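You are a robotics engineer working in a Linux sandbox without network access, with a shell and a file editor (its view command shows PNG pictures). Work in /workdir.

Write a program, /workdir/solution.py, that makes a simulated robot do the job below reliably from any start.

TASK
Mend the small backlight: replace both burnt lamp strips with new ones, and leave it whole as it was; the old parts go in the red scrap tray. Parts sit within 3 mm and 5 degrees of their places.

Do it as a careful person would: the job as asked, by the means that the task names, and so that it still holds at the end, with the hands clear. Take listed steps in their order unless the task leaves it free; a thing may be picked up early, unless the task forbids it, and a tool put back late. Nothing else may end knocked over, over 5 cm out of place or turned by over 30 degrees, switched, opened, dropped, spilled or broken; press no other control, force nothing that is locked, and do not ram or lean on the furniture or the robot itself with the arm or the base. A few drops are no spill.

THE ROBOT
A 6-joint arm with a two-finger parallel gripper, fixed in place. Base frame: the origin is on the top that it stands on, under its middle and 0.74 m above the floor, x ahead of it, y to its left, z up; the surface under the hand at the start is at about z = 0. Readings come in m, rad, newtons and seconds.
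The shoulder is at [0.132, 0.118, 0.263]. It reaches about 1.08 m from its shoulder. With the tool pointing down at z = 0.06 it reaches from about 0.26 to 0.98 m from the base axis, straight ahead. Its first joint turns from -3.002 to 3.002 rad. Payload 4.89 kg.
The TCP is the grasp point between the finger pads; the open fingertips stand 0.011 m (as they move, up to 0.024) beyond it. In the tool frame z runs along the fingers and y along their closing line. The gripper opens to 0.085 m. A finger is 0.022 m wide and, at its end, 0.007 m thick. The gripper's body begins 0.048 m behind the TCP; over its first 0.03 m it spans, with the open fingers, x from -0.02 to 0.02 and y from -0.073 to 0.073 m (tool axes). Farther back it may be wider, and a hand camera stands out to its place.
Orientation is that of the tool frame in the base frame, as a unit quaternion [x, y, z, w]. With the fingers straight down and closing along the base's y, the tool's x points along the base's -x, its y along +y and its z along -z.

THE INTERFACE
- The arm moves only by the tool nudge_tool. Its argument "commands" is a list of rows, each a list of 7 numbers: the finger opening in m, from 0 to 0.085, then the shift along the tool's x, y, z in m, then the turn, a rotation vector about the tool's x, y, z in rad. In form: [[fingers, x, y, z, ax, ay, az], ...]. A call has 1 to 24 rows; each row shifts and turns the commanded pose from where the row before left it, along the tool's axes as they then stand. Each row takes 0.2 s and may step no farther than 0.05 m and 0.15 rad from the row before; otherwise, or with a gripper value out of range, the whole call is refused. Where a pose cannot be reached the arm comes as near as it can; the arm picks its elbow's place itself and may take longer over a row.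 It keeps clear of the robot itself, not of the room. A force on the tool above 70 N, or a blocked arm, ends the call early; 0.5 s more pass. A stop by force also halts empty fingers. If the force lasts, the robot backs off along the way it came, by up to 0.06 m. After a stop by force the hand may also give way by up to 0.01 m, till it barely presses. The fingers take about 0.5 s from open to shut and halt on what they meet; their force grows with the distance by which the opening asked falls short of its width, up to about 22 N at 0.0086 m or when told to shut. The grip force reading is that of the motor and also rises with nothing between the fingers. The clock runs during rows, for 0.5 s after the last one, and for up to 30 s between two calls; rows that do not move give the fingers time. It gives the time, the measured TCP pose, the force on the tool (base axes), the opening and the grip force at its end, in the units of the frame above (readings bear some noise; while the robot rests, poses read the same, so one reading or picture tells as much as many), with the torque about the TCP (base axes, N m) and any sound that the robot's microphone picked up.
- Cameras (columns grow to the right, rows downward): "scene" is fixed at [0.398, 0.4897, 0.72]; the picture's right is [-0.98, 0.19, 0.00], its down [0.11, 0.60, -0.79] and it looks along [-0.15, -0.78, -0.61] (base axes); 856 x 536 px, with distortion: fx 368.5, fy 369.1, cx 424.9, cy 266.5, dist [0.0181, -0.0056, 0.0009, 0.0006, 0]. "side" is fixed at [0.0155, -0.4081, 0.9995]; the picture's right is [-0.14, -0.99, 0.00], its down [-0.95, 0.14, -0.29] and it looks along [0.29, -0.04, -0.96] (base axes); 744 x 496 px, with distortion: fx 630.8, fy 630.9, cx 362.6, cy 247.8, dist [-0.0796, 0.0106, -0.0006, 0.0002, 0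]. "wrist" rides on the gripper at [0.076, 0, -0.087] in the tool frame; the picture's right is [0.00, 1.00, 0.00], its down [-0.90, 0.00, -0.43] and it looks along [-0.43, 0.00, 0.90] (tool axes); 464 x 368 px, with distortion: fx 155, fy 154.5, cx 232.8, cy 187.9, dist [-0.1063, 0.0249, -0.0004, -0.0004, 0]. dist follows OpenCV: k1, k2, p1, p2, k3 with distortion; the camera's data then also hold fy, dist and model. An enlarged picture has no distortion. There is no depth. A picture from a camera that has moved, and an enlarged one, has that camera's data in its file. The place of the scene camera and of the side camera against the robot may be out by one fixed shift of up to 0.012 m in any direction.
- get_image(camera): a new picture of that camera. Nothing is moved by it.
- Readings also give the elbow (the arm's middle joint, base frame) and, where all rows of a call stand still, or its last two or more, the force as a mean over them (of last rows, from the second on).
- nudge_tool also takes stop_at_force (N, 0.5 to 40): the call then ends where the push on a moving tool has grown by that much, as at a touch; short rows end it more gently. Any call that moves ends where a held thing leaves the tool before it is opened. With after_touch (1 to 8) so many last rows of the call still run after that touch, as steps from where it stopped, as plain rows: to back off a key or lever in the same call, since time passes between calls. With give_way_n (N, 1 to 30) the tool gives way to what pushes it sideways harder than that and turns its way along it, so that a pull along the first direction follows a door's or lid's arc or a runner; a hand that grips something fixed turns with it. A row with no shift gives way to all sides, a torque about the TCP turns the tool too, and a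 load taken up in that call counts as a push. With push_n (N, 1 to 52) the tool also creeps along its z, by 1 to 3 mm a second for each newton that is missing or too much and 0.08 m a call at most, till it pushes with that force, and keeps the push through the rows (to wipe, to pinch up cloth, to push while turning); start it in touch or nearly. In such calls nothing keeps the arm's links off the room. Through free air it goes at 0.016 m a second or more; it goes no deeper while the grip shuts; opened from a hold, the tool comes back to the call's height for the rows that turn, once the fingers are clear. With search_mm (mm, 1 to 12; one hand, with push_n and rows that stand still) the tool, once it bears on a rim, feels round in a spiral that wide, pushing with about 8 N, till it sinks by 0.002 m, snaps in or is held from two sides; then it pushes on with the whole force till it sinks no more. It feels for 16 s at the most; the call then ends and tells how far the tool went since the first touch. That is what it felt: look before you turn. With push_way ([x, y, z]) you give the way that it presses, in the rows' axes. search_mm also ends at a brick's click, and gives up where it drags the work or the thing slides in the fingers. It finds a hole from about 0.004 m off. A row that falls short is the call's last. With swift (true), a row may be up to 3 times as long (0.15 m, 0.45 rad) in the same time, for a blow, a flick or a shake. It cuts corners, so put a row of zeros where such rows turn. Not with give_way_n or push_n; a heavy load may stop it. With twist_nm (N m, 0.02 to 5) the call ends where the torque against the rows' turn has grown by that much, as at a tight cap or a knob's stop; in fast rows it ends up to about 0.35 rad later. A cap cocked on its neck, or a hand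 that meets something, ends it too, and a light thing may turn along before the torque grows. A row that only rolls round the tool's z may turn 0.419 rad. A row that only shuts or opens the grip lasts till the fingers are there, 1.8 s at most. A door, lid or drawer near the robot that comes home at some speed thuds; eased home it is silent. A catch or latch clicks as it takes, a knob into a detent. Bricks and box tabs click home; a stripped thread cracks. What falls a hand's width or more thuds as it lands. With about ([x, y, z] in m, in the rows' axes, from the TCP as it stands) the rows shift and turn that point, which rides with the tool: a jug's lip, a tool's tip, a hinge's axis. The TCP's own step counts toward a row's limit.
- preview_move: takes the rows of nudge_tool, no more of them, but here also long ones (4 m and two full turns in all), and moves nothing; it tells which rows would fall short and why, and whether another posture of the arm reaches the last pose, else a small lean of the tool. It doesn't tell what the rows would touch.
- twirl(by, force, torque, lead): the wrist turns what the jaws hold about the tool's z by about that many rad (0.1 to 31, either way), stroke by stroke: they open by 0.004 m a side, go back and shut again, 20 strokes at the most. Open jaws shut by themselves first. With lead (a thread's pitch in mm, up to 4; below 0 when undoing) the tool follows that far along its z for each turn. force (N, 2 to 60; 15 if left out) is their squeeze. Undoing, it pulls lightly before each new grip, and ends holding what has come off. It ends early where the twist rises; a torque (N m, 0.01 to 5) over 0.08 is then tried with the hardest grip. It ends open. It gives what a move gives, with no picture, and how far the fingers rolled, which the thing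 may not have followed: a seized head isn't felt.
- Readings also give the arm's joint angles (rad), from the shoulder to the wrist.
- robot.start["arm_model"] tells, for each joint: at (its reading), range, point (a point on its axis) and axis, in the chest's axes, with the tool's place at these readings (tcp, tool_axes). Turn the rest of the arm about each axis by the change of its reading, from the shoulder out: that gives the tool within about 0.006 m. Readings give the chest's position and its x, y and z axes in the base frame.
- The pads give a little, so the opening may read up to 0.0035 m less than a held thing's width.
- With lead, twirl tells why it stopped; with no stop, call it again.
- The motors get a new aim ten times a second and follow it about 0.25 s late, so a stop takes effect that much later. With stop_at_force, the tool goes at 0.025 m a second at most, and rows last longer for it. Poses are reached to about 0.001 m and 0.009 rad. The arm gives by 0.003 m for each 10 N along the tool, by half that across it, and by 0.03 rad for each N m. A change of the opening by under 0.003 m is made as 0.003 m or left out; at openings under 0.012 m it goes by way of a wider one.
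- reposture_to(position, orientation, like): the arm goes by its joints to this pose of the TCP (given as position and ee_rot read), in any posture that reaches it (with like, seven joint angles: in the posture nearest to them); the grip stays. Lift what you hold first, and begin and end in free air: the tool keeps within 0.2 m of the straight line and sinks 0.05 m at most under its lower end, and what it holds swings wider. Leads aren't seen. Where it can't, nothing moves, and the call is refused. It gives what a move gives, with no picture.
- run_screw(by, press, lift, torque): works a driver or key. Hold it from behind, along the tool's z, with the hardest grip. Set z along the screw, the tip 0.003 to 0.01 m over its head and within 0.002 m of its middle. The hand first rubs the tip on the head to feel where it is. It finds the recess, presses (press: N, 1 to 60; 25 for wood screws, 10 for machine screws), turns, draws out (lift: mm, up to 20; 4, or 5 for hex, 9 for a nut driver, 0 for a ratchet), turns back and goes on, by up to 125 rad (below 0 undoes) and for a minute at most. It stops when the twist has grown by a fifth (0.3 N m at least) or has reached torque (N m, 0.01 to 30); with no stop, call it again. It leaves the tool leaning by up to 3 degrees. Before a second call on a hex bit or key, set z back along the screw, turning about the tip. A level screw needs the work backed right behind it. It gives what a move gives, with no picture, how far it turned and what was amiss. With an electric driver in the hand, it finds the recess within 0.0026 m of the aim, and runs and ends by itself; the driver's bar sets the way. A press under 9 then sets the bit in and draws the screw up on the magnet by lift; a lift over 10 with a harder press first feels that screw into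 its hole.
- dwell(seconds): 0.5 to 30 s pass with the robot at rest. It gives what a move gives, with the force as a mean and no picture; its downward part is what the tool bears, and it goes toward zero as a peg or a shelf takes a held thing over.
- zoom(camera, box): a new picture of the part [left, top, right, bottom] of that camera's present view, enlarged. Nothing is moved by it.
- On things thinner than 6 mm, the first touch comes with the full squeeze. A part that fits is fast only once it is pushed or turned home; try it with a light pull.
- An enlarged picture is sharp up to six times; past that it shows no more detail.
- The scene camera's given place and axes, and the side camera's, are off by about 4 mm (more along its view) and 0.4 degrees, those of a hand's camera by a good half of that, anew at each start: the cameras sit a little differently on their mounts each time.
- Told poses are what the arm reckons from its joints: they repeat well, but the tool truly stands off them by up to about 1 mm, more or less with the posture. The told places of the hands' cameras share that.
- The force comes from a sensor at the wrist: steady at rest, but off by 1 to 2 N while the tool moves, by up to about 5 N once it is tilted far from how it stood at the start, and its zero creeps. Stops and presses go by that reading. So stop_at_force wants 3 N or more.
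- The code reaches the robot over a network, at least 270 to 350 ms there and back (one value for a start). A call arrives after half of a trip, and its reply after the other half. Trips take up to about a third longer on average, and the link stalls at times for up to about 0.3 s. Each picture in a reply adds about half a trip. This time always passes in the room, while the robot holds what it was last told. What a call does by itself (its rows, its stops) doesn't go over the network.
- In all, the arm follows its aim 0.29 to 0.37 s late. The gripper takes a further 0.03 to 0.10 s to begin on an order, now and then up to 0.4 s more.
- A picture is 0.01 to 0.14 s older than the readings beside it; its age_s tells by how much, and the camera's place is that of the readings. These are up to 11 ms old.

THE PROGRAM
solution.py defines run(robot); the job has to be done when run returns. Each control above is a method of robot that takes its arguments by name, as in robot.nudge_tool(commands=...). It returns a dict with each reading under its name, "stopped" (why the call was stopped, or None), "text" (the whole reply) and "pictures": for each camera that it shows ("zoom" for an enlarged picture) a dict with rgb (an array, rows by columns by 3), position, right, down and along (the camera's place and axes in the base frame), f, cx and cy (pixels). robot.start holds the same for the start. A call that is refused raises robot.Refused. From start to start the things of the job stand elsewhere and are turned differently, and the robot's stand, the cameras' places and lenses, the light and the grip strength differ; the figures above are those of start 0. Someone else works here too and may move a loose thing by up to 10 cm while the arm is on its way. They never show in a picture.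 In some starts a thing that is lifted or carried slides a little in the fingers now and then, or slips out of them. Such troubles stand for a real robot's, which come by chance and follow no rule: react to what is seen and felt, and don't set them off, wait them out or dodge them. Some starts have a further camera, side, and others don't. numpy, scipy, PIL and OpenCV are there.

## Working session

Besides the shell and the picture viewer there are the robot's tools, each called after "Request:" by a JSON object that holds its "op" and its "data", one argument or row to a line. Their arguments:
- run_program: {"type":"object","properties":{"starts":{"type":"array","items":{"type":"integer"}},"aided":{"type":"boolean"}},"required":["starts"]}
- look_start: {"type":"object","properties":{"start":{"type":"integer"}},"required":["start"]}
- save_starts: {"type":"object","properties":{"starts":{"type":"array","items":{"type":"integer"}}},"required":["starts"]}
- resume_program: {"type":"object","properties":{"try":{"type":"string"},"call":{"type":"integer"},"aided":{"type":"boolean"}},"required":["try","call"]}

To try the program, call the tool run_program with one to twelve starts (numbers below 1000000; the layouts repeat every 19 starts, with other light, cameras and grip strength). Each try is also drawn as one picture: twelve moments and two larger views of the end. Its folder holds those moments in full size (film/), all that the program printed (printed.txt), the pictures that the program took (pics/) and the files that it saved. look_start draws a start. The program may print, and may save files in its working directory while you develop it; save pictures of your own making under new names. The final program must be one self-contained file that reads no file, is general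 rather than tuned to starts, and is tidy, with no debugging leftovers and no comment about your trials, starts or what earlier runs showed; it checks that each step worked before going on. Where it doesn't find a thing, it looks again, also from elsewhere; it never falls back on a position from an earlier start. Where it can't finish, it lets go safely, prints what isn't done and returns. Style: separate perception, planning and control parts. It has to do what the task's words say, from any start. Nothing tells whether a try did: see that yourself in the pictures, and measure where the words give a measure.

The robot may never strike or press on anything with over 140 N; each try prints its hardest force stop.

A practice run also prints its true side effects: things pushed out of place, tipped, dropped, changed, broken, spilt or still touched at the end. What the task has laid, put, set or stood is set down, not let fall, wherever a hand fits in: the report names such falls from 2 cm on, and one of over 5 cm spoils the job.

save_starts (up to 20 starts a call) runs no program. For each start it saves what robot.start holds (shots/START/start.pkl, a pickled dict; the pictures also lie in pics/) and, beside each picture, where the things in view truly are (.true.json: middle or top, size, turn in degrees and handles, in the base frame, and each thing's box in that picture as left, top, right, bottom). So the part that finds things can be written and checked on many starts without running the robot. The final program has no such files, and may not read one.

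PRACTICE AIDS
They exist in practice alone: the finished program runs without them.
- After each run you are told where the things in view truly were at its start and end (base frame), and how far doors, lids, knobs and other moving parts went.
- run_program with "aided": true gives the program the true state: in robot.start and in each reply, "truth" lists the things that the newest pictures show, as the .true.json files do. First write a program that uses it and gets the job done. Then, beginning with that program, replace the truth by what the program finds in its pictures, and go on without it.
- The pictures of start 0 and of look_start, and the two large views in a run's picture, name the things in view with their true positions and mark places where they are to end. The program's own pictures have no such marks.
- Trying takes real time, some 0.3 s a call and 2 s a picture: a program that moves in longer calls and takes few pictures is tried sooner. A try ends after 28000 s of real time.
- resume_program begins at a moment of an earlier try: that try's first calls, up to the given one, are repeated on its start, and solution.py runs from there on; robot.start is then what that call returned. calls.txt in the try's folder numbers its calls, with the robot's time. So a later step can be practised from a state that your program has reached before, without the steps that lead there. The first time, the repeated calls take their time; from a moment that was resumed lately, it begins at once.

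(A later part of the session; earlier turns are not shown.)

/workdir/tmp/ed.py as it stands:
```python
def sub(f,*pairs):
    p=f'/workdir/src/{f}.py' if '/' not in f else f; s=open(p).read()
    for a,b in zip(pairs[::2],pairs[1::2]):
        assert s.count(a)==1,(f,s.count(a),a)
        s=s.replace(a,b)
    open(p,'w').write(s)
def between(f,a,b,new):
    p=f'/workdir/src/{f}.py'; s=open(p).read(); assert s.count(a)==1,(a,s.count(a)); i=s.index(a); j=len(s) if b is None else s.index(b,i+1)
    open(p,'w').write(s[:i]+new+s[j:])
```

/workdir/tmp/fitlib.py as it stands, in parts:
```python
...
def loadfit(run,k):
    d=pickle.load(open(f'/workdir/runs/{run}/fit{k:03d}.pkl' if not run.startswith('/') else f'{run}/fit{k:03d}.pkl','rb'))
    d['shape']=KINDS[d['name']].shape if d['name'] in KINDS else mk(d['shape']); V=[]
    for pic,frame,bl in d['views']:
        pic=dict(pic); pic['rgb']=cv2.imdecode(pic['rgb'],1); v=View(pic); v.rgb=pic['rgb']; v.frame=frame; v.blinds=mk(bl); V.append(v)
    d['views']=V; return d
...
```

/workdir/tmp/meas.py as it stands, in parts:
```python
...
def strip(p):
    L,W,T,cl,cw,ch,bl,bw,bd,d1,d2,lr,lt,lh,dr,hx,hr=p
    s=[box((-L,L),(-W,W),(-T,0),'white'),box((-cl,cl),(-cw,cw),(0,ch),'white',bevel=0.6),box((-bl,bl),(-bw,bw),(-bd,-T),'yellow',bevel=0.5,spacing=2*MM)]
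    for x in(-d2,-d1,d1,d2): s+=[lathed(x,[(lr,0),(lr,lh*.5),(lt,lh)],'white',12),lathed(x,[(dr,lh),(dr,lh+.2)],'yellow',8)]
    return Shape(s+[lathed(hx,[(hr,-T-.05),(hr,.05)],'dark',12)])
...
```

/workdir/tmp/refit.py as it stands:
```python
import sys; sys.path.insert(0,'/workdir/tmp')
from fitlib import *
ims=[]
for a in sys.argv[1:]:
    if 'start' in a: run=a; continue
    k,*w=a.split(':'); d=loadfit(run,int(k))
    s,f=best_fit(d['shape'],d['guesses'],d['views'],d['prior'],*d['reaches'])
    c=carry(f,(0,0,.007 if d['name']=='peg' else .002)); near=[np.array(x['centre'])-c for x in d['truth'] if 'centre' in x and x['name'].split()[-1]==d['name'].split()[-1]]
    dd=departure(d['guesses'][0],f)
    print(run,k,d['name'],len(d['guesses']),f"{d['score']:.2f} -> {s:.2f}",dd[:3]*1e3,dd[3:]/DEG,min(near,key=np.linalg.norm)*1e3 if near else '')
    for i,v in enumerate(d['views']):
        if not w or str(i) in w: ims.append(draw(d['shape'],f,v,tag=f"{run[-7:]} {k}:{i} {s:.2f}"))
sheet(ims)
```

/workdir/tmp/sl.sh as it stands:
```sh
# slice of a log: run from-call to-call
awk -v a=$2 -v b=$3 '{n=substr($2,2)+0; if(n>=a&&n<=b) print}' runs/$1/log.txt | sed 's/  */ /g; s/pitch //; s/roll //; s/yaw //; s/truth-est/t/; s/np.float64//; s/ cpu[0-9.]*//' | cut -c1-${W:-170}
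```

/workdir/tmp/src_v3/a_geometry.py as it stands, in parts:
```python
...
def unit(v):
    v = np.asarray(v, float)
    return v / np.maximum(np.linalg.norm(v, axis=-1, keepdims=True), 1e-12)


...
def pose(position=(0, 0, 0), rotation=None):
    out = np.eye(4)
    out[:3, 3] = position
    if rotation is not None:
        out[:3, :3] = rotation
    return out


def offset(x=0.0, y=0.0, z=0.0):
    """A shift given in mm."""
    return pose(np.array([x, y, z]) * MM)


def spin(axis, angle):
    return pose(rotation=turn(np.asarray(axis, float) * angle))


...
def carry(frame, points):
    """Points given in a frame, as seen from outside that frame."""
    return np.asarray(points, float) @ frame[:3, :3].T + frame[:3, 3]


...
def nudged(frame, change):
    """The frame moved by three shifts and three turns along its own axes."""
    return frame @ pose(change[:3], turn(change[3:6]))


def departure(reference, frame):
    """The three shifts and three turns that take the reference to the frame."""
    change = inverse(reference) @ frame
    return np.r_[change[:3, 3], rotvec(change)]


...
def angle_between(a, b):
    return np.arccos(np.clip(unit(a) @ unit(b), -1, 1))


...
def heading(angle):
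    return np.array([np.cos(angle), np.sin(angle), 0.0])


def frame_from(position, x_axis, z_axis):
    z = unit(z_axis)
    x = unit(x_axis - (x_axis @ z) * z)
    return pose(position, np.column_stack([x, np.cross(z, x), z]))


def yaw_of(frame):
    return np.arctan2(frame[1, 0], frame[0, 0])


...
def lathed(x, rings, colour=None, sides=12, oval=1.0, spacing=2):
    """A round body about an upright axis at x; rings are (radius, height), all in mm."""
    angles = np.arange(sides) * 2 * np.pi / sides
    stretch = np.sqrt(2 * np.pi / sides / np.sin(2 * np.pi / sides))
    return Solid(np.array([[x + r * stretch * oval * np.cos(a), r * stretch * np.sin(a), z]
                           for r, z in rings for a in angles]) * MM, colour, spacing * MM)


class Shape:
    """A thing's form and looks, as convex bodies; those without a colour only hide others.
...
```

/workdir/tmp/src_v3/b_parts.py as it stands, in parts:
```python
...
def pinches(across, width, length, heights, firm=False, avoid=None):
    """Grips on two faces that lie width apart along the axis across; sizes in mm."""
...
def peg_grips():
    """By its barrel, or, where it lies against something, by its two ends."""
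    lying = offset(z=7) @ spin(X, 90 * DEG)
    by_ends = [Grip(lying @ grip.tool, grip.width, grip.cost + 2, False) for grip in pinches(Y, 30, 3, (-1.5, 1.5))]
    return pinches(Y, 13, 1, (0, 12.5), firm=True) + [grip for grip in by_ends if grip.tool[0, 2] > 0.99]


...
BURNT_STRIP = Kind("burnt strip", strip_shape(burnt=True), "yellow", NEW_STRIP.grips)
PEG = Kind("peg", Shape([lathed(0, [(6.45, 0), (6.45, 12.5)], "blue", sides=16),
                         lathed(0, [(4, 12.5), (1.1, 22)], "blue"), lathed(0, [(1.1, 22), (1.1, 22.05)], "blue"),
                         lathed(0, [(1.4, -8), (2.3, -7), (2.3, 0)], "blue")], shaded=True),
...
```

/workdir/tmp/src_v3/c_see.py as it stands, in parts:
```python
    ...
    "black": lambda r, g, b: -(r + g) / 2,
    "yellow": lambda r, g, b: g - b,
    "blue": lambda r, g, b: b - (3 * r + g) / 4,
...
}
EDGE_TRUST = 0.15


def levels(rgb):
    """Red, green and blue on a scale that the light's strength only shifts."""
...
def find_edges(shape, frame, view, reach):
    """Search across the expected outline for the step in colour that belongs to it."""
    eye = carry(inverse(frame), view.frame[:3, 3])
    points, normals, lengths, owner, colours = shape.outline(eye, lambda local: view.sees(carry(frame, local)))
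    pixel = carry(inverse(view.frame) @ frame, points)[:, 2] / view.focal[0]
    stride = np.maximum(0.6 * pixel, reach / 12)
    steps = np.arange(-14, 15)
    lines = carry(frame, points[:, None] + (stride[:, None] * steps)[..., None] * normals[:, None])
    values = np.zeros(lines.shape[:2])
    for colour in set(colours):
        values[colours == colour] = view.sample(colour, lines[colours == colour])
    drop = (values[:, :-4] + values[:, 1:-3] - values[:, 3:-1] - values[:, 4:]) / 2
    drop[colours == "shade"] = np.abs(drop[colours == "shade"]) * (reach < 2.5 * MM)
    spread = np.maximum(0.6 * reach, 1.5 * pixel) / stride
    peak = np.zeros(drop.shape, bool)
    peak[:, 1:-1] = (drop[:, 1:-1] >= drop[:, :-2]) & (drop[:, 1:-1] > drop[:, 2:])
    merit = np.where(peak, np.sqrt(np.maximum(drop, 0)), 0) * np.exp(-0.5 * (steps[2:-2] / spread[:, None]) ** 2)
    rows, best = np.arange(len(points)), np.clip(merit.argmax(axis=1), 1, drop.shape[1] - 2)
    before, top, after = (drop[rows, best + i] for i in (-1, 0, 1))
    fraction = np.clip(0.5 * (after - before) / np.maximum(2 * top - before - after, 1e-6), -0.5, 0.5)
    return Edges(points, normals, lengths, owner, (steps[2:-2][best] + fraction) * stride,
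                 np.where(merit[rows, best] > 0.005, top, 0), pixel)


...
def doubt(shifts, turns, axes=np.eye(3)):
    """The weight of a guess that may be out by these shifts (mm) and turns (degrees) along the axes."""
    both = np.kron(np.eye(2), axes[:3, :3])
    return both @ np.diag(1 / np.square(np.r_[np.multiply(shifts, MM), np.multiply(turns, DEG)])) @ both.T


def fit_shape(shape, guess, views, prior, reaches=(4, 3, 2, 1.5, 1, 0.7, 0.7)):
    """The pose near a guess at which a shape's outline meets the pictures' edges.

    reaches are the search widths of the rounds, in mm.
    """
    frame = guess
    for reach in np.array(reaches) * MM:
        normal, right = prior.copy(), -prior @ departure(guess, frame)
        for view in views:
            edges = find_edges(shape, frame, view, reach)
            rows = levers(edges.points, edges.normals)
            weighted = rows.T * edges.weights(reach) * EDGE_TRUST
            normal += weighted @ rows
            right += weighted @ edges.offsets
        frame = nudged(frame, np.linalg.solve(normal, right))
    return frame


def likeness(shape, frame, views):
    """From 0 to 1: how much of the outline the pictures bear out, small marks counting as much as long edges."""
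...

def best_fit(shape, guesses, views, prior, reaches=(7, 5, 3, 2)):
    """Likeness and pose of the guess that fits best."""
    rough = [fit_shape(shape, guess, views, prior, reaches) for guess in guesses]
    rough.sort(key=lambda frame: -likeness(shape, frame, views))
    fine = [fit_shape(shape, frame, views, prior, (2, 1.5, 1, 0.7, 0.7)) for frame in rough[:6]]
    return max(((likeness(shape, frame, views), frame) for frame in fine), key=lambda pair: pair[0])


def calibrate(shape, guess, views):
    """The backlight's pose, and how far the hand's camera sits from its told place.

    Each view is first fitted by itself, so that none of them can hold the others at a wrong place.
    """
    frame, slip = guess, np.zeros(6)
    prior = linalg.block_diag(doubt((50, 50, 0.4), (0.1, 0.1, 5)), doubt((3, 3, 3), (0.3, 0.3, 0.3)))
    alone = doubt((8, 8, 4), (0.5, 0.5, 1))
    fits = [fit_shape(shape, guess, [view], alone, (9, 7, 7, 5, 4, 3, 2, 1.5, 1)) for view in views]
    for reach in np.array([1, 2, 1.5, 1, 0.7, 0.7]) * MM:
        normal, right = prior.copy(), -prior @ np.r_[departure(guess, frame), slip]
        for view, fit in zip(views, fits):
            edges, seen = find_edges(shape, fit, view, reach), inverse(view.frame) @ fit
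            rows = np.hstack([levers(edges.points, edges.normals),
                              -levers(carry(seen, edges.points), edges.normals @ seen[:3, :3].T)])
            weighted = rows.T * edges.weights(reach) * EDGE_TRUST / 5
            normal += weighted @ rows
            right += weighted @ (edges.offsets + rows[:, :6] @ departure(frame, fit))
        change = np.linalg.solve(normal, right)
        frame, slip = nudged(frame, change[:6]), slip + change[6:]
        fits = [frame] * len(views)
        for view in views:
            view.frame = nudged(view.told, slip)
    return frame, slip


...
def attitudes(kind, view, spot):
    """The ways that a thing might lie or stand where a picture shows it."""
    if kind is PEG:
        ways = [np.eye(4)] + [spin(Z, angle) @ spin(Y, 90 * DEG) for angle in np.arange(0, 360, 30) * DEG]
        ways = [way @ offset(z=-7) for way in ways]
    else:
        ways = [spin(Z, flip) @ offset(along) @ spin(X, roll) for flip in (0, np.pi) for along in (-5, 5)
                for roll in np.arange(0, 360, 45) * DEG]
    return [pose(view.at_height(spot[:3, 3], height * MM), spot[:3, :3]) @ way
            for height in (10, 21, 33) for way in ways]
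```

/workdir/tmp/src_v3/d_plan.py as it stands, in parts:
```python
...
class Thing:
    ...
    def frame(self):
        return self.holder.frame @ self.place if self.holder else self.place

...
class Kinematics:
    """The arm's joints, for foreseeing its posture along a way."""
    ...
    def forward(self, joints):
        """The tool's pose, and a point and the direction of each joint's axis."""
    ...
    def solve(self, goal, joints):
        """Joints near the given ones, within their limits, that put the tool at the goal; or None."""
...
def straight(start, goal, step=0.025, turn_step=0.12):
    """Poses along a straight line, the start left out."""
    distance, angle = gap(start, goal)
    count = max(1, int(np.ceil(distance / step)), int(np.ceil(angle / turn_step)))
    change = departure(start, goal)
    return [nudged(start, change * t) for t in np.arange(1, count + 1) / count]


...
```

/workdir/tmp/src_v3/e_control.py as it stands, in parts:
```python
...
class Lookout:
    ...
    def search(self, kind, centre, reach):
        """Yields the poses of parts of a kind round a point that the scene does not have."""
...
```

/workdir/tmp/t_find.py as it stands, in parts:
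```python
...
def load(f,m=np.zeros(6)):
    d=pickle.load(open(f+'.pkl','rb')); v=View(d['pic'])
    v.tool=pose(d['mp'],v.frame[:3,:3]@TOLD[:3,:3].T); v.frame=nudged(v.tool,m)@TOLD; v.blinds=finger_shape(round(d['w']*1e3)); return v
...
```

```bash
cd /workdir && cat > tmp/reach.py <<'E'
import sys; sys.path.insert(0,'/workdir/tmp')
from fitlib import *
s=pickle.load(open('/workdir/shots/4/start.pkl','rb')); K=Kinematics(s); np.set_printoptions(precision=3)
j=np.array(s['joint angles'])[K.used]
for e in (0.035,0.075,0.14,0.2,0.3,0.4,0.5,0.6,0.8,1.0):
    q=j.copy(); q[2]=e; T,P,A=K.forward(q); d=P[3]-P[1]; d-=A[1]*(d@A[1]); print(e, np.linalg.norm(d).round(4))
board=pose([.4795,-.2919,0])@spin(Z,np.pi)
for z in (131,150,170):
    T=board@offset(-345,96.6,z)@spin(Z,-179.8*DEG)@spin(Y,15.2*DEG)@spin(X,np.pi)
    q=j
    for t in straight(K.forward(j)[0],T):
        q2=K.solve(t,q)
        if q2 is None: print('fail'); break
        q=q2
    print(z,q)
E
python3 tmp/reach.py
```

```text
0.035 0.8169
0.075 0.8165
0.14 0.815
0.2 0.813
0.3 0.8079
0.4 0.8008
0.5 0.7917
0.6 0.7806
0.8 0.7526
1.0 0.7172
131 [-0.586  1.377  0.087  1.242  1.717  2.569]
fail
150 [-0.581  1.22   0.349  1.355  1.728  2.456]
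fail
170 [-0.581  1.224  0.292  1.303  1.728  2.456]
```

```bash
cd /workdir && sh tmp/sl.sh 017_start163 168 192 | grep -v "preview\|look_from\| mv" | cut -c1-170; python3 - <<'E'
import re,glob,os,numpy as np
for run in sorted(glob.glob('/workdir/runs/01[357]_*')):
    held=False
    for l in open(run+'/log.txt'):
        m=re.search(r' mv\d+ g(\d+)',l)
        if m: held=m.group(1)=='0'
        m=re.search(r'#(\d+) +fit(\d+)  (peg|new strip|burnt strip) n(\d+) like (\S+).*moved \[(.*?)\] \[(.*?)\](.*)',l)
        if m and held:
            d=np.array(m.group(6).split(),float); a=np.array(m.group(7).split(),float)
            if np.linalg.norm(d)>2.2 or np.linalg.norm(a)>4 or float(m.group(5))<.6: print(os.path.basename(run),m.group(1),m.group(2),m.group(3),'n',m.group(4),m.group(5),d,a,m.group(8).strip())
E
python3 -c "
import sys; sys.path.insert(0,'/workdir/tmp')
from fitlib import *
print(len(NEW_STRIP.grips),len(PEG.grips))"
```

```text
 249.2 #169 transfer ('new strip', 'backlight', 96, ((1.46), 0.0032, '[-291.0 43.6 52.0 | -166.3 5.8 4.3]'))
 257.0 #173 fit040 new strip n1 like 0.12 [-297.9 39.7 23.4 | -76.7 -4.5 139.5] moved [ 0. -1. -0.4] [-1.3 0.2 0.1] t [-3.5 10.4 -3.9]
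 257.0 #173 take TROUBLE a new strip is not where it was expected
 259.5 #174 get_clear
 263.7 #177 sightings ['[-308.9 37.0 20.0 | 93.0', '[-149.0 -0.6 20.0 | yaw 90.0', '[-271.0 21.5 20.0 | yaw 90.0', '[-137.6 -127.2 20.0 | yaw 177.0', '[-134.7 -60.6 20.0 
 263.7 #178 fit041 new strip n96 like 0.97 [-309.0 37.4 20.7 | -85.9 -0.0 175.1] moved [ 4.6 -3.2 10.7] [ 1.7 -179.8 -7.8] t [-1.5 0.4 -0.7]
 263.7 #179 fit042 new strip n96 like 0.44 [-274.1 28.5 8.1 | -88.9 -6.8 -159.3] moved [11.9 1.2 -1.9] [ 3.5 -170.6 31.3] t [ 7.6 36.2 11.8]
 263.7 #180 fit043 new strip n96 like 0.39 [-130.7 -133.6 9.7 | 178.8 -2.1 171.2] moved [ 1.1 0.6 -0.3] [171.1 2.5 3.4] t [132. 20. 17.2]
 263.7 #181 fit044 new strip n96 like 0.19 [-129.8 -69.3 9.9 | -77.3 2.0 41.1] moved [-0.9 -0.5 -0.1] [ 3.3 -63.1 -168.5] t [68.4 19.6 13.6]
 277.3 #187 fit045 new strip n97 like 0.99 [-308.9 37.4 20.3 | -85.9 -0.0 179.6] moved [-0. -0.2 0.4] [ 4.6 0. -0. ] t [-1.5 0.7 -0.3]
 277.3 #187 find_part
 277.3 #187 transfer ('new strip', 'backlight', 1, None)
 277.3 #187 transfer ('new strip', 'backlight', 1, None)
 277.3 #189 transfer ('new strip', 'backlight', 96, ((1.46), 0.0032, '[-297.6 38.2 47.7 | -176.0 -45.4 0.1]'))
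013_start11 43 009 peg n 1 0.43 [ 0.1 -0.3 -0.7] [0.  0.3 0. ] truth-est [ 0.2 -0.1  0.6]
013_start11 157 038 peg n 1 0.48 [ 0.1 -0.3 -0.5] [-0.   0.2  0. ] truth-est [ 0.9 -0.7 -0.1]
013_start11 328 083 peg n 1 0.86 [-0.7 -0.2  2.9] [-0.  -0.6 -0. ] truth-est [-0.4  1.6  3. ]
013_start11 363 091 peg n 1 0.69 [-0.9 -0.2  3.4] [-0.  -0.1 -0. ] truth-est [-0.3  0.9  2.1]
013_start11 398 099 peg n 1 0.71 [-0.9 -0.2  3.6] [ 0.  -0.1 -0. ] truth-est [-0.8  0.5  1.8]
013_start11 433 107 peg n 1 0.74 [-0.9  0.   3.6] [ 0.1 -0.2 -0. ] truth-est [-0.5  0.6  1.1]
013_start11 468 115 peg n 1 0.68 [-1.1 -0.1  3.4] [-0.1  0.1 -0. ] truth-est [-0.2  0.6  1.7]
013_start11 503 123 peg n 1 0.73 [-0.8 -0.3  3. ] [-0. -0. -0.] truth-est [-0.3  0.4  2.2]
013_start11 538 131 peg n 1 0.69 [-0.7 -0.5  2.8] [ 0.  -0.1 -0. ] truth-est [-0.3  0.9  1.9]
013_start11 573 139 peg n 1 0.73 [-0.9 -0.1  3.4] [ 0.1 -0.2 -0. ] truth-est [-0.6  1.   1.3]
013_start11 608 147 peg n 1 0.69 [-0.6 -0.2  2.9] [ 0.  -0.2 -0. ] truth-est [-0.8  0.5  1.6]
013_start11 643 155 peg n 1 0.69 [-1.  -0.4  3.9] [-0.  -0.1 -0. ] truth-est [-0.5  0.8  1.7]
013_start12 175 041 new strip n 1 0.78 [-1.6 -0.2 -4.3] [-0.1  1.2  0.1] truth-est [-0.8 -0.1 -0.8]
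013_start6 43 009 peg n 1 0.76 [-0.8  2.6 -0.2] [-0.   0.4 -0. ] truth-est [0.9 2.6 0.3]
013_start6 65 015 burnt strip n 1 0.82 [0.4 2.  1.8] [-0.1 -0.1 -0.1] truth-est [-0.6  1.5 -0.8]
013_start6 87 019 new strip n 1 0.87 [ 1.7  2.3 -0.5] [ 0.6 -0.1 -0.5] truth-est [-0.8  2.2  0.1]
013_start6 109 025 peg n 1 0.89 [-0.5  3.  -0.7] [-0.   0.5 -0. ] truth-est [-0.2  3.5  2.3]
013_start6 131 031 peg n 1 0.89 [-0.6  2.8 -0.4] [-0.   0.4 -0. ] truth-est [0.1 2.8 1.5]
013_start6 225 056 new strip n 1 0.94 [0.6 3.2 1.4] [-0.8 -1.6  0.5] truth-est [-0.2  2.9  0.6]
013_start6 274 068 peg n 1 0.89 [ 0.1  2.7 -2. ] [-0.   0.7 -0. ] truth-est [-0.1  2.9  2.7]
015_start20 171 022 burnt strip n 1 0.98 [ 0.3 -0.9 -2. ] [-0.1 -0.1  0.1] truth-est [ 1.4 -1.2 -1.4]
015_start20 338 045 peg n 1 0.53 [-0.3  0.7 -1. ] [ 0.3  0.6 -0. ] truth-est [ 0.  -1.  -1.6]
015_start20 338 046 peg n 30 0.92 [-3.6  2.3 -6.9] [ 8.1 14.1 -0. ] truth-est [ 1.7 -1.7  4.6]
017_start102 49 010 peg n 30 0.68 [-1.2  1.  -2.1] [-0.3  0.8 -0.1] truth-est [0.4 0.9 1.2]
017_start110 182 041 new strip n 1 0.87 [ 2.3 -0.1 -2.9] [ 0.   0.8 -0.1] truth-est [ 0.8 -0.6 -1.3]
017_start129 93 019 new strip n 1 0.97 [-2.2  0.4  0.5] [ 0.1  0.2 -0. ] truth-est [-1.   0.6 -1. ]
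2264 1946
```

```bash
cd /workdir && cat > tmp/pegbias.py <<'E'
import sys,re; sys.path.insert(0,'/workdir/tmp')
from fitlib import *
from multiprocessing import Pool
jobs=[]
for run in sorted(glob.glob('/workdir/runs/01[567]_*')):
    held=False; n=0
    for l in open(run+'/log.txt'):
        m=re.search(r' mv\d+ g(\d+)',l)
        if m: held=m.group(1)=='0'
        m=re.search(r'fit(\d+)  peg n1 like (\S+) \[.*pitch (\S+) roll (\S+)\]',l)
        if m and float(m.group(2))>.55:
            n+=1
            if n%3==0 and n<40: jobs.append((os.path.basename(run),int(m.group(1)),held,abs(float(m.group(3)))+abs(float(m.group(4)))>45))
def peg(r=6.45,h=12.5,rc=4,top=22,rt=1.1):
    return Shape([lathed(0, [(r, 0), (r, h)], "blue", sides=16), lathed(0, [(rc, h), (rt, top)], "blue"), lathed(0, [(rt, top), (rt, top+.05)], "blue"),
                         lathed(0, [(1.4, -8), (2.3, -7), (2.3, 0)], "blue")], shaded=True)
shapes=[eval('peg(%s)'%a) for a in sys.argv[1:]]
def one(j):
    d=loadfit(*j[:2]); V=d['views'][-1:]; out=[]
    for sh in shapes:
        f=fit_shape(sh,d['frame'],V,doubt((10,10,10),(.5,.5,.1)),(2,1.5,1,.7,.7,.7))
        c=carry(f,(0,0,.007)); e=min([np.array(x['centre'])-c for x in d['truth'] if 'centre' in x and 'peg' in x['name']],key=np.linalg.norm)
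        ray=c-V[0].frame[:3,3]
        out.append([e@unit(ray)*1e3,likeness(sh,f,V),np.linalg.norm(ray)*1e3,angle_between(-ray,f[:3,2])/DEG])
    return out
with Pool(2) as p: R=np.array(p.map(one,jobs))
held=np.array([j[2] for j in jobs]); lying=np.array([j[3] for j in jobs])
np.set_printoptions(precision=2)
for i,a in enumerate(sys.argv[1:]):
    s=a.ljust(22)
    for name,m in (('held steep',held&(R[:,i,3]<45)),('held flat',held&(R[:,i,3]>=45)),('seat',~held&~lying),('lying',~held&lying)):
        s+=f" | {name} n{m.sum()} {np.median(R[m,i,0]):.1f}±{R[m,i,0].std():.1f} L{R[m,i,1].mean():.2f}"
    print(s)
E
python3 tmp/pegbias.py "" "r=6.35" "r=6.25" "r=6.35,h=12" "r=6.35,rc=3.7" "r=6.35,top=21.5" "r=6.35,rt=.8"
```

```text
                       | held steep n22 -0.7±0.8 L0.86 | held flat n21 -3.3±1.5 L0.91 | seat n57 0.0±1.1 L0.83 | lying n8 -1.8±1.1 L0.89
r=6.35                 | held steep n22 0.7±0.7 L0.86 | held flat n21 -2.8±1.6 L0.90 | seat n57 2.0±1.3 L0.83 | lying n8 -1.0±1.0 L0.90
r=6.25                 | held steep n22 2.0±0.7 L0.86 | held flat n21 -2.4±1.8 L0.90 | seat n57 4.0±1.4 L0.83 | lying n8 -0.7±1.4 L0.90
r=6.35,h=12            | held steep n22 1.3±0.5 L0.87 | held flat n21 -1.0±2.1 L0.90 | seat n57 2.9±1.1 L0.83 | lying n8 1.1±0.8 L0.93
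r=6.35,rc=3.7          | held steep n22 1.0±1.0 L0.87 | held flat n21 -2.7±1.7 L0.90 | seat n57 2.5±1.4 L0.82 | lying n8 0.1±1.2 L0.92
r=6.35,top=21.5        | held steep n22 0.5±0.7 L0.85 | held flat n21 -2.7±1.7 L0.89 | seat n57 2.0±1.2 L0.83 | lying n8 -0.7±0.9 L0.82
r=6.35,rt=.8           | held steep n22 0.6±0.7 L0.86 | held flat n21 -2.8±1.9 L0.90 | seat n57 1.9±1.2 L0.82 | lying n8 0.1±1.2 L0.91
```

```bash
cd /workdir && python3 tmp/pegbias.py "r=6.45,h=12" "r=6.5,h=12" "r=6.47,h=11.8" "r=6.47,h=12,rc=3.8" "r=6.47,h=12,rc=4.2" "r=6.47,h=12,top=22.3" "r=6.47,h=12,rt=1"
```

```text
r=6.45,h=12            | held steep n22 0.1±0.6 L0.87 | held flat n21 -1.4±2.1 L0.90 | seat n57 1.0±0.9 L0.83 | lying n8 -0.1±1.3 L0.93
r=6.5,h=12             | held steep n22 -0.6±0.6 L0.87 | held flat n21 -1.5±2.1 L0.90 | seat n57 -0.0±0.9 L0.83 | lying n8 -0.8±1.5 L0.93
r=6.47,h=11.8          | held steep n22 0.2±0.5 L0.87 | held flat n21 -1.2±2.4 L0.90 | seat n57 0.8±0.8 L0.83 | lying n8 -0.3±1.4 L0.93
r=6.47,h=12,rc=3.8     | held steep n22 0.1±0.8 L0.88 | held flat n21 -1.3±2.0 L0.90 | seat n57 0.9±1.0 L0.83 | lying n8 -0.1±1.1 L0.93
r=6.47,h=12,rc=4.2     | held steep n22 -0.4±0.9 L0.86 | held flat n21 -1.5±2.2 L0.90 | seat n57 0.5±0.9 L0.82 | lying n8 -0.5±1.7 L0.92
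r=6.47,h=12,top=22.3   | held steep n22 -0.4±0.5 L0.87 | held flat n21 -2.4±2.1 L0.90 | seat n57 0.3±0.9 L0.83 | lying n8 -1.0±0.9 L0.93
r=6.47,h=12,rt=1       | held steep n22 0.0±0.6 L0.87 | held flat n21 -1.0±2.1 L0.90 | seat n57 0.5±0.9 L0.83 | lying n8 -0.0±1.2 L0.93
```

```bash
cd /workdir && python3 - <<'E'
import re,glob,os,numpy as np
rows=[]
for run in sorted(glob.glob('/workdir/runs/01[3567]_*')):
    for l in open(run+'/log.txt'):
        m=re.search(r'#(\d+) +fit(\d+)  (peg|new strip|burnt strip) n(97|40) like (\S+) \[(.*?)\].*truth-est \[(.*)\]',l)
        if m:
            e=np.linalg.norm(np.array(m.group(7).split(),float))
            rows.append((m.group(3),e<4,float(m.group(5))))
            if e>=4 or float(m.group(5))<.85: print(os.path.basename(run),m.group(2),m.group(3),m.group(5),m.group(6).replace('pitch ','').replace('roll ','').replace('yaw ',''),'err %.0f'%e)
for k in ('peg','new strip','burnt strip'): print(k,len([r for r in rows if r[0]==k and r[1]]))
E
```

```text
013_start11 069 new strip 0.76 -105.8 0.3 24.4 | 89.5 -0.2 90.1 err 2
013_start6 006 new strip 0.65 -246.2 100.1 25.0 | -91.3 -2.2 -90.9 err 8
013_start6 045 new strip 0.77 -247.1 103.2 15.3 | -91.4 -0.1 -92.0 err 2
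015_start20 006 new strip 0.39 -383.0 55.9 13.1 | -75.8 -0.2 -179.4 err 46
015_start20 007 new strip 0.34 -331.6 24.1 13.5 | -90.0 0.1 -149.9 err 63
015_start20 008 new strip 0.36 -128.7 -6.8 12.0 | -90.8 -0.1 156.0 err 25
015_start25 006 new strip 0.79 -245.0 102.8 17.2 | -91.5 0.0 -90.6 err 0
015_start30 061 new strip 0.79 -105.4 -0.0 22.9 | 90.3 -0.5 89.5 err 0
016_start40 032 new strip 0.53 -199.3 9.6 12.7 | -89.9 0.3 -154.5 err 14
016_start40 049 new strip 0.46 -198.6 9.9 12.4 | 90.0 0.0 146.8 err 14
016_start40 054 new strip 0.28 -191.5 6.6 22.6 | -90.1 0.2 -83.0 err 3
016_start40 055 new strip 0.29 -89.1 160.1 27.3 | 162.7 -2.3 139.9 err 166
016_start40 060 new strip 0.78 -192.2 9.3 22.1 | 89.9 -0.2 89.4 err 1
016_start42 079 peg 0.80 -147.7 -56.1 27.6 | 179.4 -18.0 -0.5 err 1
016_start42 089 burnt strip 0.80 189.7 12.9 21.0 | -90.2 0.1 49.5 err 1
016_start42 147 peg 0.78 -147.6 -55.7 27.7 | 179.1 -17.1 0.9 err 3
016_start42 196 burnt strip 0.44 85.7 -0.1 13.3 | 0.0 0.2 173.6 err 64
016_start42 197 burnt strip 0.40 -95.7 27.6 28.0 | -79.2 0.1 162.4 err 27
016_start42 202 burnt strip 0.36 -99.7 37.9 19.7 | -80.3 4.6 -179.4 err 17
016_start42 203 burnt strip 0.40 84.5 -0.1 13.0 | -0.1 -0.1 173.4 err 66
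016_start42 204 burnt strip 0.29 -53.8 -0.4 12.4 | -0.1 -0.0 -174.6 err 15
016_start42 209 burnt strip 0.43 -98.7 30.6 18.1 | 99.5 -4.2 179.2 err 24
016_start42 210 burnt strip 0.35 77.7 -0.4 12.1 | -0.1 -0.1 -174.1 err 72
016_start42 211 burnt strip 0.46 -37.7 0.4 12.0 | 180.0 -0.1 -177.6 err 20
016_start56 064 burnt strip 0.37 -103.9 0.3 13.4 | 180.0 0.1 174.8 err 55
016_start56 065 burnt strip 0.38 50.3 0.4 12.2 | 0.1 -0.2 176.9 err 15
017_start96 006 new strip 0.42 -385.3 62.2 13.1 | -75.7 -0.3 179.6 err 40
017_start96 007 new strip 0.39 -329.5 30.8 23.9 | -90.1 -0.0 -172.9 err 60
017_start96 076 new strip 0.39 -272.6 29.6 21.4 | -91.0 0.8 162.3 err 127
017_start96 077 new strip 0.38 167.3 202.8 3.3 | -178.6 -0.6 -163.8 err 204
017_start96 082 new strip 0.49 210.3 16.5 32.5 | 89.9 -0.0 171.4 err 62
017_start96 087 new strip 0.31 230.0 23.8 18.3 | 93.5 -4.1 171.7 err 68
017_start96 088 new strip 0.45 147.9 172.0 29.5 | -178.4 -0.7 120.4 err 173
017_start96 093 new strip 0.27 50.1 0.9 20.8 | -92.8 0.3 -178.2 err 48
peg 38
new strip 75
burnt strip 4
```

```bash
cd /workdir && python3 - <<'E'
import sys; sys.path.insert(0,'tmp')
from ed import *
sub('b_parts','''lathed(0, [(6.45, 0), (6.45, 12.5)], "blue", sides=16),
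                         lathed(0, [(4, 12.5), (1.1, 22)], "blue"), lathed(0, [(1.1, 22), (1.1, 22.05)], "blue"),''',
'''lathed(0, [(6.48, 0), (6.48, 12)], "blue", sides=16),
                         lathed(0, [(4, 12), (1, 22)], "blue"), lathed(0, [(1, 22), (1, 22.05)], "blue"),''',
'pinches(Y, 13, 1, (0, 12.5), firm=True)','pinches(Y, 13, 1, (0, 12), firm=True)')
sub('c_see','"yellow": lambda r, g, b: g - b,','"yellow": lambda r, g, b: np.minimum(r, g) - b,',
'''    drop[colours == "shade"] = np.abs(drop[colours == "shade"]) * (reach < 2.5 * MM)
''','''    drop[colours == "shade"] = np.abs(drop[colours == "shade"]) * (reach < 2.5 * MM)
    in_shadow = (colours == "white") & (abs(frame[2, 2]) < 0.7)
    drop[in_shadow] = np.maximum(drop[in_shadow], -0.7 * drop[in_shadow])
''',
'''"""Search across the expected outline for the step in colour that belongs to it."""''',
'''"""Search across the expected outline for the step in colour that belongs to it.

    A white thing that stands on edge gets little light, and may also look darker than what is behind it.
    """''')
E
cat > tmp/refit2.py <<'E'
import sys; sys.path.insert(0,'/workdir/tmp')
from fitlib import *
from multiprocessing import Pool
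jobs=[]
for a in sys.argv[1:]:
    if 'start' in a: run=a
    else: jobs.append((run,int(a)))
def one(j):
    d=loadfit(*j); s,f=best_fit(d['shape'],d['guesses'],d['views'],d['prior'],*d['reaches'])
    def err(f):
        c=carry(f,(0,0,.007 if d['name']=='peg' else .002)); near=[np.array(x['centre'])-c for x in d['truth'] if 'centre' in x and x['name'].split()[-1]==d['name'].split()[-1]]
        return '%.0f'%(np.linalg.norm(min(near,key=np.linalg.norm))*1e3) if near else ''
    return f"{j[0]} {j[1]} {d['name']} n{len(d['guesses'])} {d['score']:.2f} e{err(d['frame'])} -> {s:.2f} e{err(f)} roll {np.degrees(np.arctan2(f[2,1],f[2,2])):.0f}"
with Pool(2) as p:
    for o in p.imap(one,jobs): print(o)
E
python3 tmp/refit2.py 013_start11 69 013_start6 6 45 015_start25 6 015_start30 61 016_start40 32 49 54 60 017_start96 51 53 6 7 76 82 87 88 016_start42 89 196 197 209 211 016_start56 64
```

```text
013_start11 69 new strip n97 0.76 e2 -> 0.83 e2 roll 90
013_start6 6 new strip n97 0.65 e8 -> 0.56 e8 roll 91
013_start6 45 new strip n97 0.77 e2 -> 0.74 e2 roll -90
015_start25 6 new strip n97 0.79 e0 -> 0.83 e0 roll 91
015_start30 61 new strip n97 0.79 e0 -> 0.46 e2 roll -88
016_start40 32 new strip n97 0.53 e14 -> 0.53 e14 roll -155
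016_start40 49 new strip n97 0.46 e14 -> 0.46 e14 roll 147
016_start40 54 new strip n97 0.28 e3 -> 0.27 e4 roll 81
016_start40 60 new strip n97 0.78 e1 -> 0.82 e1 roll -89
017_start96 51 new strip n1 0.61 e11 -> 0.62 e8 roll -105
017_start96 53 new strip n1 0.54 e11 -> 0.56 e11 roll -129
017_start96 6 new strip n97 0.42 e40 -> 0.41 e40 roll 180
017_start96 7 new strip n97 0.39 e60 -> 0.39 e67 roll -113
017_start96 76 new strip n97 0.39 e127 -> 0.39 e127 roll -163
017_start96 82 new strip n97 0.49 e62 -> 0.49 e62 roll 171
017_start96 87 new strip n97 0.31 e68 -> 0.32 e70 roll 134
017_start96 88 new strip n97 0.45 e173 -> 0.42 e197 roll -87
016_start42 89 burnt strip n97 0.80 e1 -> 0.81 e1 roll 49
016_start42 196 burnt strip n97 0.44 e64 -> 0.26 e56 roll -167
016_start42 197 burnt strip n97 0.40 e27 -> 0.41 e27 roll -163
016_start42 209 burnt strip n97 0.43 e24 -> 0.41 e24 roll 179
016_start42 211 burnt strip n97 0.46 e20 -> 0.30 e21 roll 179
016_start56 64 burnt strip n97 0.37 e55 -> 0.20 e66 roll -172
```

```bash
cd /workdir && python3 tmp/refit.py 016_start40 60 54 013_start6 45 015_start30 61:1:2 017_start96 51:0
```

```text
016_start40 60 new strip 97 0.78 -> 0.82 [ 0.3 -0.7 -0.3] [0.8 0.1 0. ] [ 0.4 -0.7 -0.1]
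016_start40 54 new strip 97 0.28 -> 0.27 [ 4.3 -6.8 -1.5] [   0.2   -3.4 -178.6] [ 4.2  0.3 -0.9]
013_start6 45 new strip 97 0.77 -> 0.74 [0.5 3.6 2.1] [14.4 -0.1 -0.7] [-1.1  0.8  1.8]
015_start30 61 new strip 97 0.79 -> 0.46 [ 2.   5.1 -1.4] [-28.8  -0.   -3. ] [1.5 1.  1.3]
017_start96 51 new strip 1 0.61 -> 0.62 [ 0.3 -1.3 -6.4] [-0.1  0.2 -0.4] [ 1.  -6.  -5.5]
```

View /workdir/tmp/m.png

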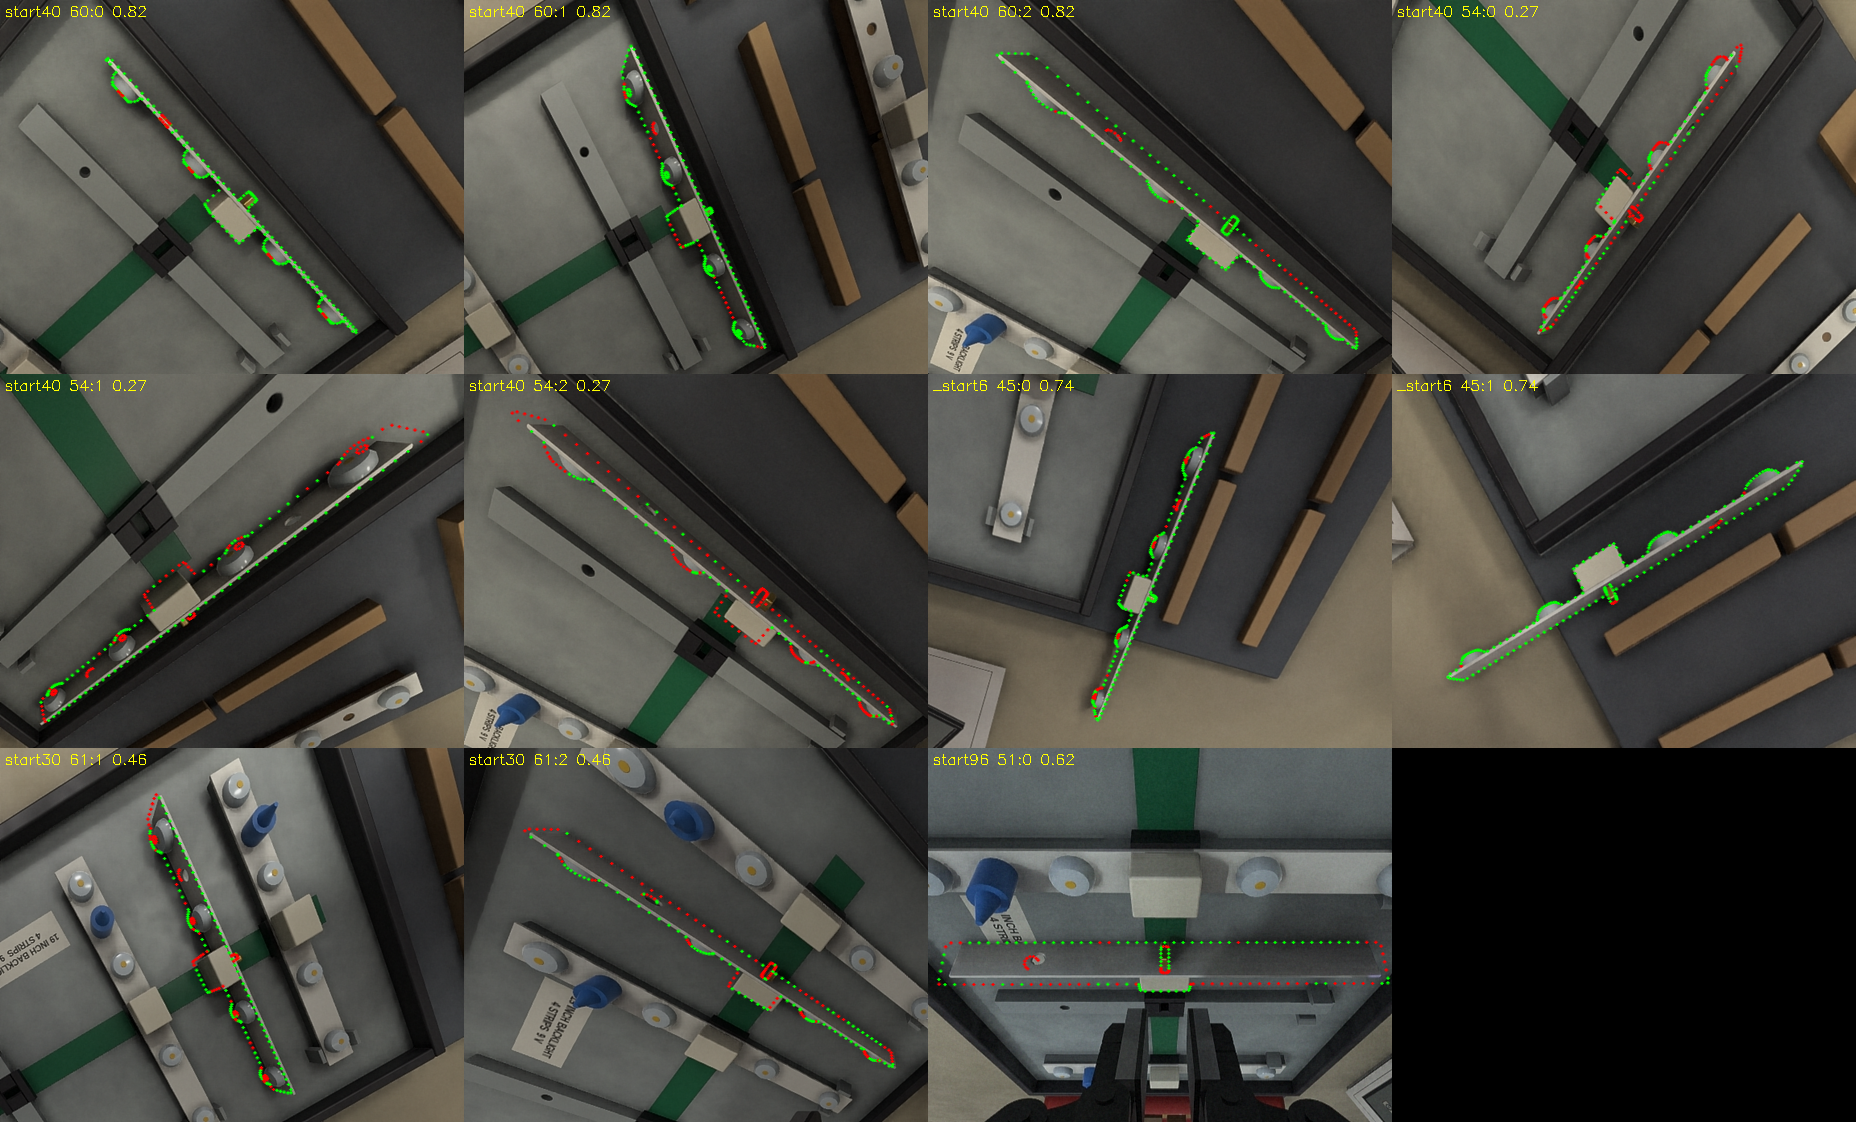

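```bash
cd /workdir && python3 - <<'E'
import sys; sys.path.insert(0,'tmp')
from ed import *
sub('c_see','''def fit_shape(shape, guess, views, prior, reaches=(4, 3, 2, 1.5, 1, 0.7, 0.7)):
    """The pose near a guess at which a shape's outline meets the pictures' edges.

    reaches are the search widths of the rounds, in mm.
    """
    frame = guess
''','''def fit_shape(shape, guess, views, prior, reaches, start=None):
    """The pose near a guess at which a shape's outline meets the pictures' edges.

    reaches are the search widths of the rounds, in mm.
    """
    frame = guess if start is None else start
''','''EDGE_TRUST = 0.15
''','''EDGE_TRUST = 0.15
FINE_REACHES = (2, 1.5, 1, 0.7, 0.7)
HOPS = [side * step for step in np.diag([3 * MM, 3 * MM, 3 * MM, 12 * DEG, 0, 0])[:4] for side in (1, -1)]
''')
between('c_see','def best_fit(','def calibrate(','''def best_fit(shape, guesses, views, prior, reaches=(7, 5, 3, 2)):
    """Likeness and pose of the guess that fits best; a middling fit is tried again from a little way off."""
    def ranked(starts, reaches):
        fits = [(fit_shape(shape, guess, views, prior, reaches, start), guess) for start, guess in starts]
        return sorted(((likeness(shape, frame, views), frame, guess) for frame, guess in fits), key=lambda fit: -fit[0])

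    rough = ranked(zip(guesses, guesses), reaches)
    score, frame, guess = ranked([fit[1:] for fit in rough[:6]], FINE_REACHES)[0]
    while 0.2 < score < 0.8:
        best = ranked([(nudged(frame, hop), guess) for hop in HOPS], FINE_REACHES)[0]
        if best[0] < score + 0.02:
            break
        score, frame, guess = best
    return score, frame


''')
E
time python3 tmp/refit2.py 013_start11 69 013_start6 6 45 015_start25 6 015_start30 61 016_start40 32 49 54 60 017_start96 51 53 6 7 76 82 87 88 016_start42 89 196 197 209 211 016_start56 64
```

```text
013_start11 69 new strip n97 0.76 e2 -> 0.82 e2 roll 90
013_start6 6 new strip n97 0.65 e8 -> 0.55 e5 roll -91
013_start6 45 new strip n97 0.77 e2 -> 0.74 e2 roll -90
015_start25 6 new strip n97 0.79 e0 -> 0.83 e0 roll 91
015_start30 61 new strip n97 0.79 e0 -> 0.84 e1 roll -89
016_start40 32 new strip n97 0.53 e14 -> 0.53 e14 roll -155
016_start40 49 new strip n97 0.46 e14 -> 0.48 e14 roll 156
016_start40 54 new strip n97 0.28 e3 -> 0.27 e14 roll 127
016_start40 60 new strip n97 0.78 e1 -> 0.82 e1 roll -89
017_start96 51 new strip n1 0.61 e11 -> 0.88 e1 roll -90
017_start96 53 new strip n1 0.54 e11 -> 0.53 e10 roll -113
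017_start96 6 new strip n97 0.42 e40 -> 0.42 e40 roll 180
017_start96 7 new strip n97 0.39 e60 -> 0.44 e67 roll -121
017_start96 76 new strip n97 0.39 e127 -> 0.39 e127 roll -163
017_start96 82 new strip n97 0.49 e62 -> 0.49 e62 roll 171
017_start96 87 new strip n97 0.31 e68 -> 0.37 e68 roll 133
017_start96 88 new strip n97 0.45 e173 -> 0.42 e197 roll -87
016_start42 89 burnt strip n97 0.80 e1 -> 0.81 e1 roll 49
016_start42 196 burnt strip n97 0.44 e64 -> 0.27 e56 roll -177
016_start42 197 burnt strip n97 0.40 e27 -> 0.40 e27 roll -164
016_start42 209 burnt strip n97 0.43 e24 -> 0.45 e24 roll -179
016_start42 211 burnt strip n97 0.46 e20 -> 0.30 e21 roll -180
016_start56 64 burnt strip n97 0.37 e55 -> 0.21 e66 roll -175
real	0m39.663s
user	1m16.509s
sys	0m0.204s
```

```bash
cd /workdir && cat > tmp/t8.py <<'E'
import sys; sys.path.insert(0,'/workdir/tmp')
from fitlib import *
good=loadfit('016_start40',60)['frame']
for k in (32,49,54):
    d=loadfit('016_start40',k); sh,V=d['shape'],d['views']
    print(k,len(V),'true pose likeness',round(best_fit(sh,[good],V,d['prior'],(2,))[0],2), 'guess0',departure(good,d['guesses'][0])[:3]*1e3)
    near=[]
    for g in d['guesses']:
        e=min((departure(good@t,g) for t in (np.eye(4),END_FOR_END)),key=lambda e:np.linalg.norm(e[3:]))
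        if np.linalg.norm(e[3:])<.5:
            f=fit_shape(sh,g,V,d['prior'],(7,5,3,2)); e2=min((departure(good@t,f) for t in (np.eye(4),END_FOR_END)),key=lambda e:np.linalg.norm(e[3:]))
            near.append((np.linalg.norm(e[:3]),e[:3]*1e3,e[3:]/DEG,round(likeness(sh,f,V),2),e2[:3]*1e3,e2[3:]/DEG))
    for n in sorted(near,key=lambda n:n[0])[:4]: print('   ',*n[1:])
E
python3 tmp/t8.py
```

```text
32 3 true pose likeness 0.8 guess0 [ 0.3 -5.8 -5.8]
    [-5.   1.1 -4.4] [-0.6 -0.2 -0.2] 0.35 [-3.7  1.6 -3.2] [-14.8  -0.   -0.1]
    [ 5.  -1.1 -4.4] [ 0.6  0.2 -0.2] 0.35 [ 3.6 -1.7 -3.2] [14.8  0.  -0. ]
    [ 5.   1.1 -4.4] [-0.6 -0.2 -0.2] 0.35 [ 4.5  1.6 -3.3] [-15.5  -0.   -0.1]
    [-5.  -1.1 -4.4] [ 0.6  0.2 -0.2] 0.33 [-4.5 -1.6 -3.3] [15.6  0.  -0.1]
49 3 true pose likeness 0.84 guess0 [  1.  -13.8  -7.8]
    [ 4.9  1.1 -4. ] [-0.6 -0.7 -0.2] 0.37 [ 4.7  1.5 -3.2] [-14.9  -0.1  -0.1]
    [-4.9 -1.1 -4. ] [ 0.6  0.7 -0.2] 0.36 [-4.6 -1.6 -3.2] [14.9  0.1 -0.2]
    [-5.1  1.1 -4.1] [-0.6 -0.7 -0.2] 0.35 [-4.1  1.9 -3.3] [-14.   -0.3  -0.5]
    [ 5.1 -1.1 -4.1] [ 0.6  0.7 -0.2] 0.33 [ 4.2 -1.9 -3.4] [14.   0.3 -0.5]
54 3 true pose likeness 0.84 guess0 [ 0.3 -6.   3.8]
    [5.  1.1 2.2] [-0.6  0.4 -0.2] 0.27 [ 3.9 -0.5  0.9] [ 7.7  0.1 -0. ]
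    [-5.  -1.1  2.2] [ 0.6 -0.4 -0.2] 0.26 [-3.9  0.5  1. ] [-7.8 -0.1  0. ]
    [-5.   1.2  2.2] [-0.6  0.4 -0.2] 0.26 [-3.9 -0.4  1. ] [ 7.7  0.1 -0.1]
    [ 5.  -1.2  2.2] [ 0.6 -0.4 -0.2] 0.25 [3.9 0.4 1. ] [-7.8 -0.1 -0.1]
```

```bash
cd /workdir && python3 - <<'E'
import sys; sys.path.insert(0,'tmp')
from ed import *
sub('c_see','for along in (-5, 5)','for along in (-6, 0, 6)')
sub('/workdir/tmp/refit2.py',"d=loadfit(*j); s,f","""d=loadfit(*j)
    if len(d['guesses'])==97:
        g=d['guesses'][0]; d['guesses']=[g]+attitudes(KINDS[d['name']],d['views'][0],frame_from(g[:3,3],heading(yaw_of(g)),Z))
    s,f""")
E
time python3 tmp/refit2.py 013_start6 45 015_start25 6 015_start30 61 016_start40 32 49 54 60 017_start96 6 7 76 82
```

```text
013_start6 45 new strip n145 0.77 e2 -> 0.75 e2 roll -90
015_start25 6 new strip n145 0.79 e0 -> 0.84 e0 roll -89
015_start30 61 new strip n145 0.79 e0 -> 0.88 e1 roll -90
016_start40 32 new strip n145 0.53 e14 -> 0.53 e14 roll -155
016_start40 49 new strip n145 0.46 e14 -> 0.55 e5 roll -143
016_start40 54 new strip n145 0.28 e3 -> 0.74 e1 roll -84
016_start40 60 new strip n145 0.78 e1 -> 0.82 e1 roll 89
017_start96 6 new strip n145 0.42 e40 -> 0.42 e39 roll -175
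017_start96 7 new strip n145 0.39 e60 -> 0.40 e62 roll -148
017_start96 76 new strip n145 0.39 e127 -> 0.40 e126 roll 161
017_start96 82 new strip n145 0.49 e62 -> 0.50 e62 roll 171
real	0m29.299s
user	0m53.781s
sys	0m0.127s
```

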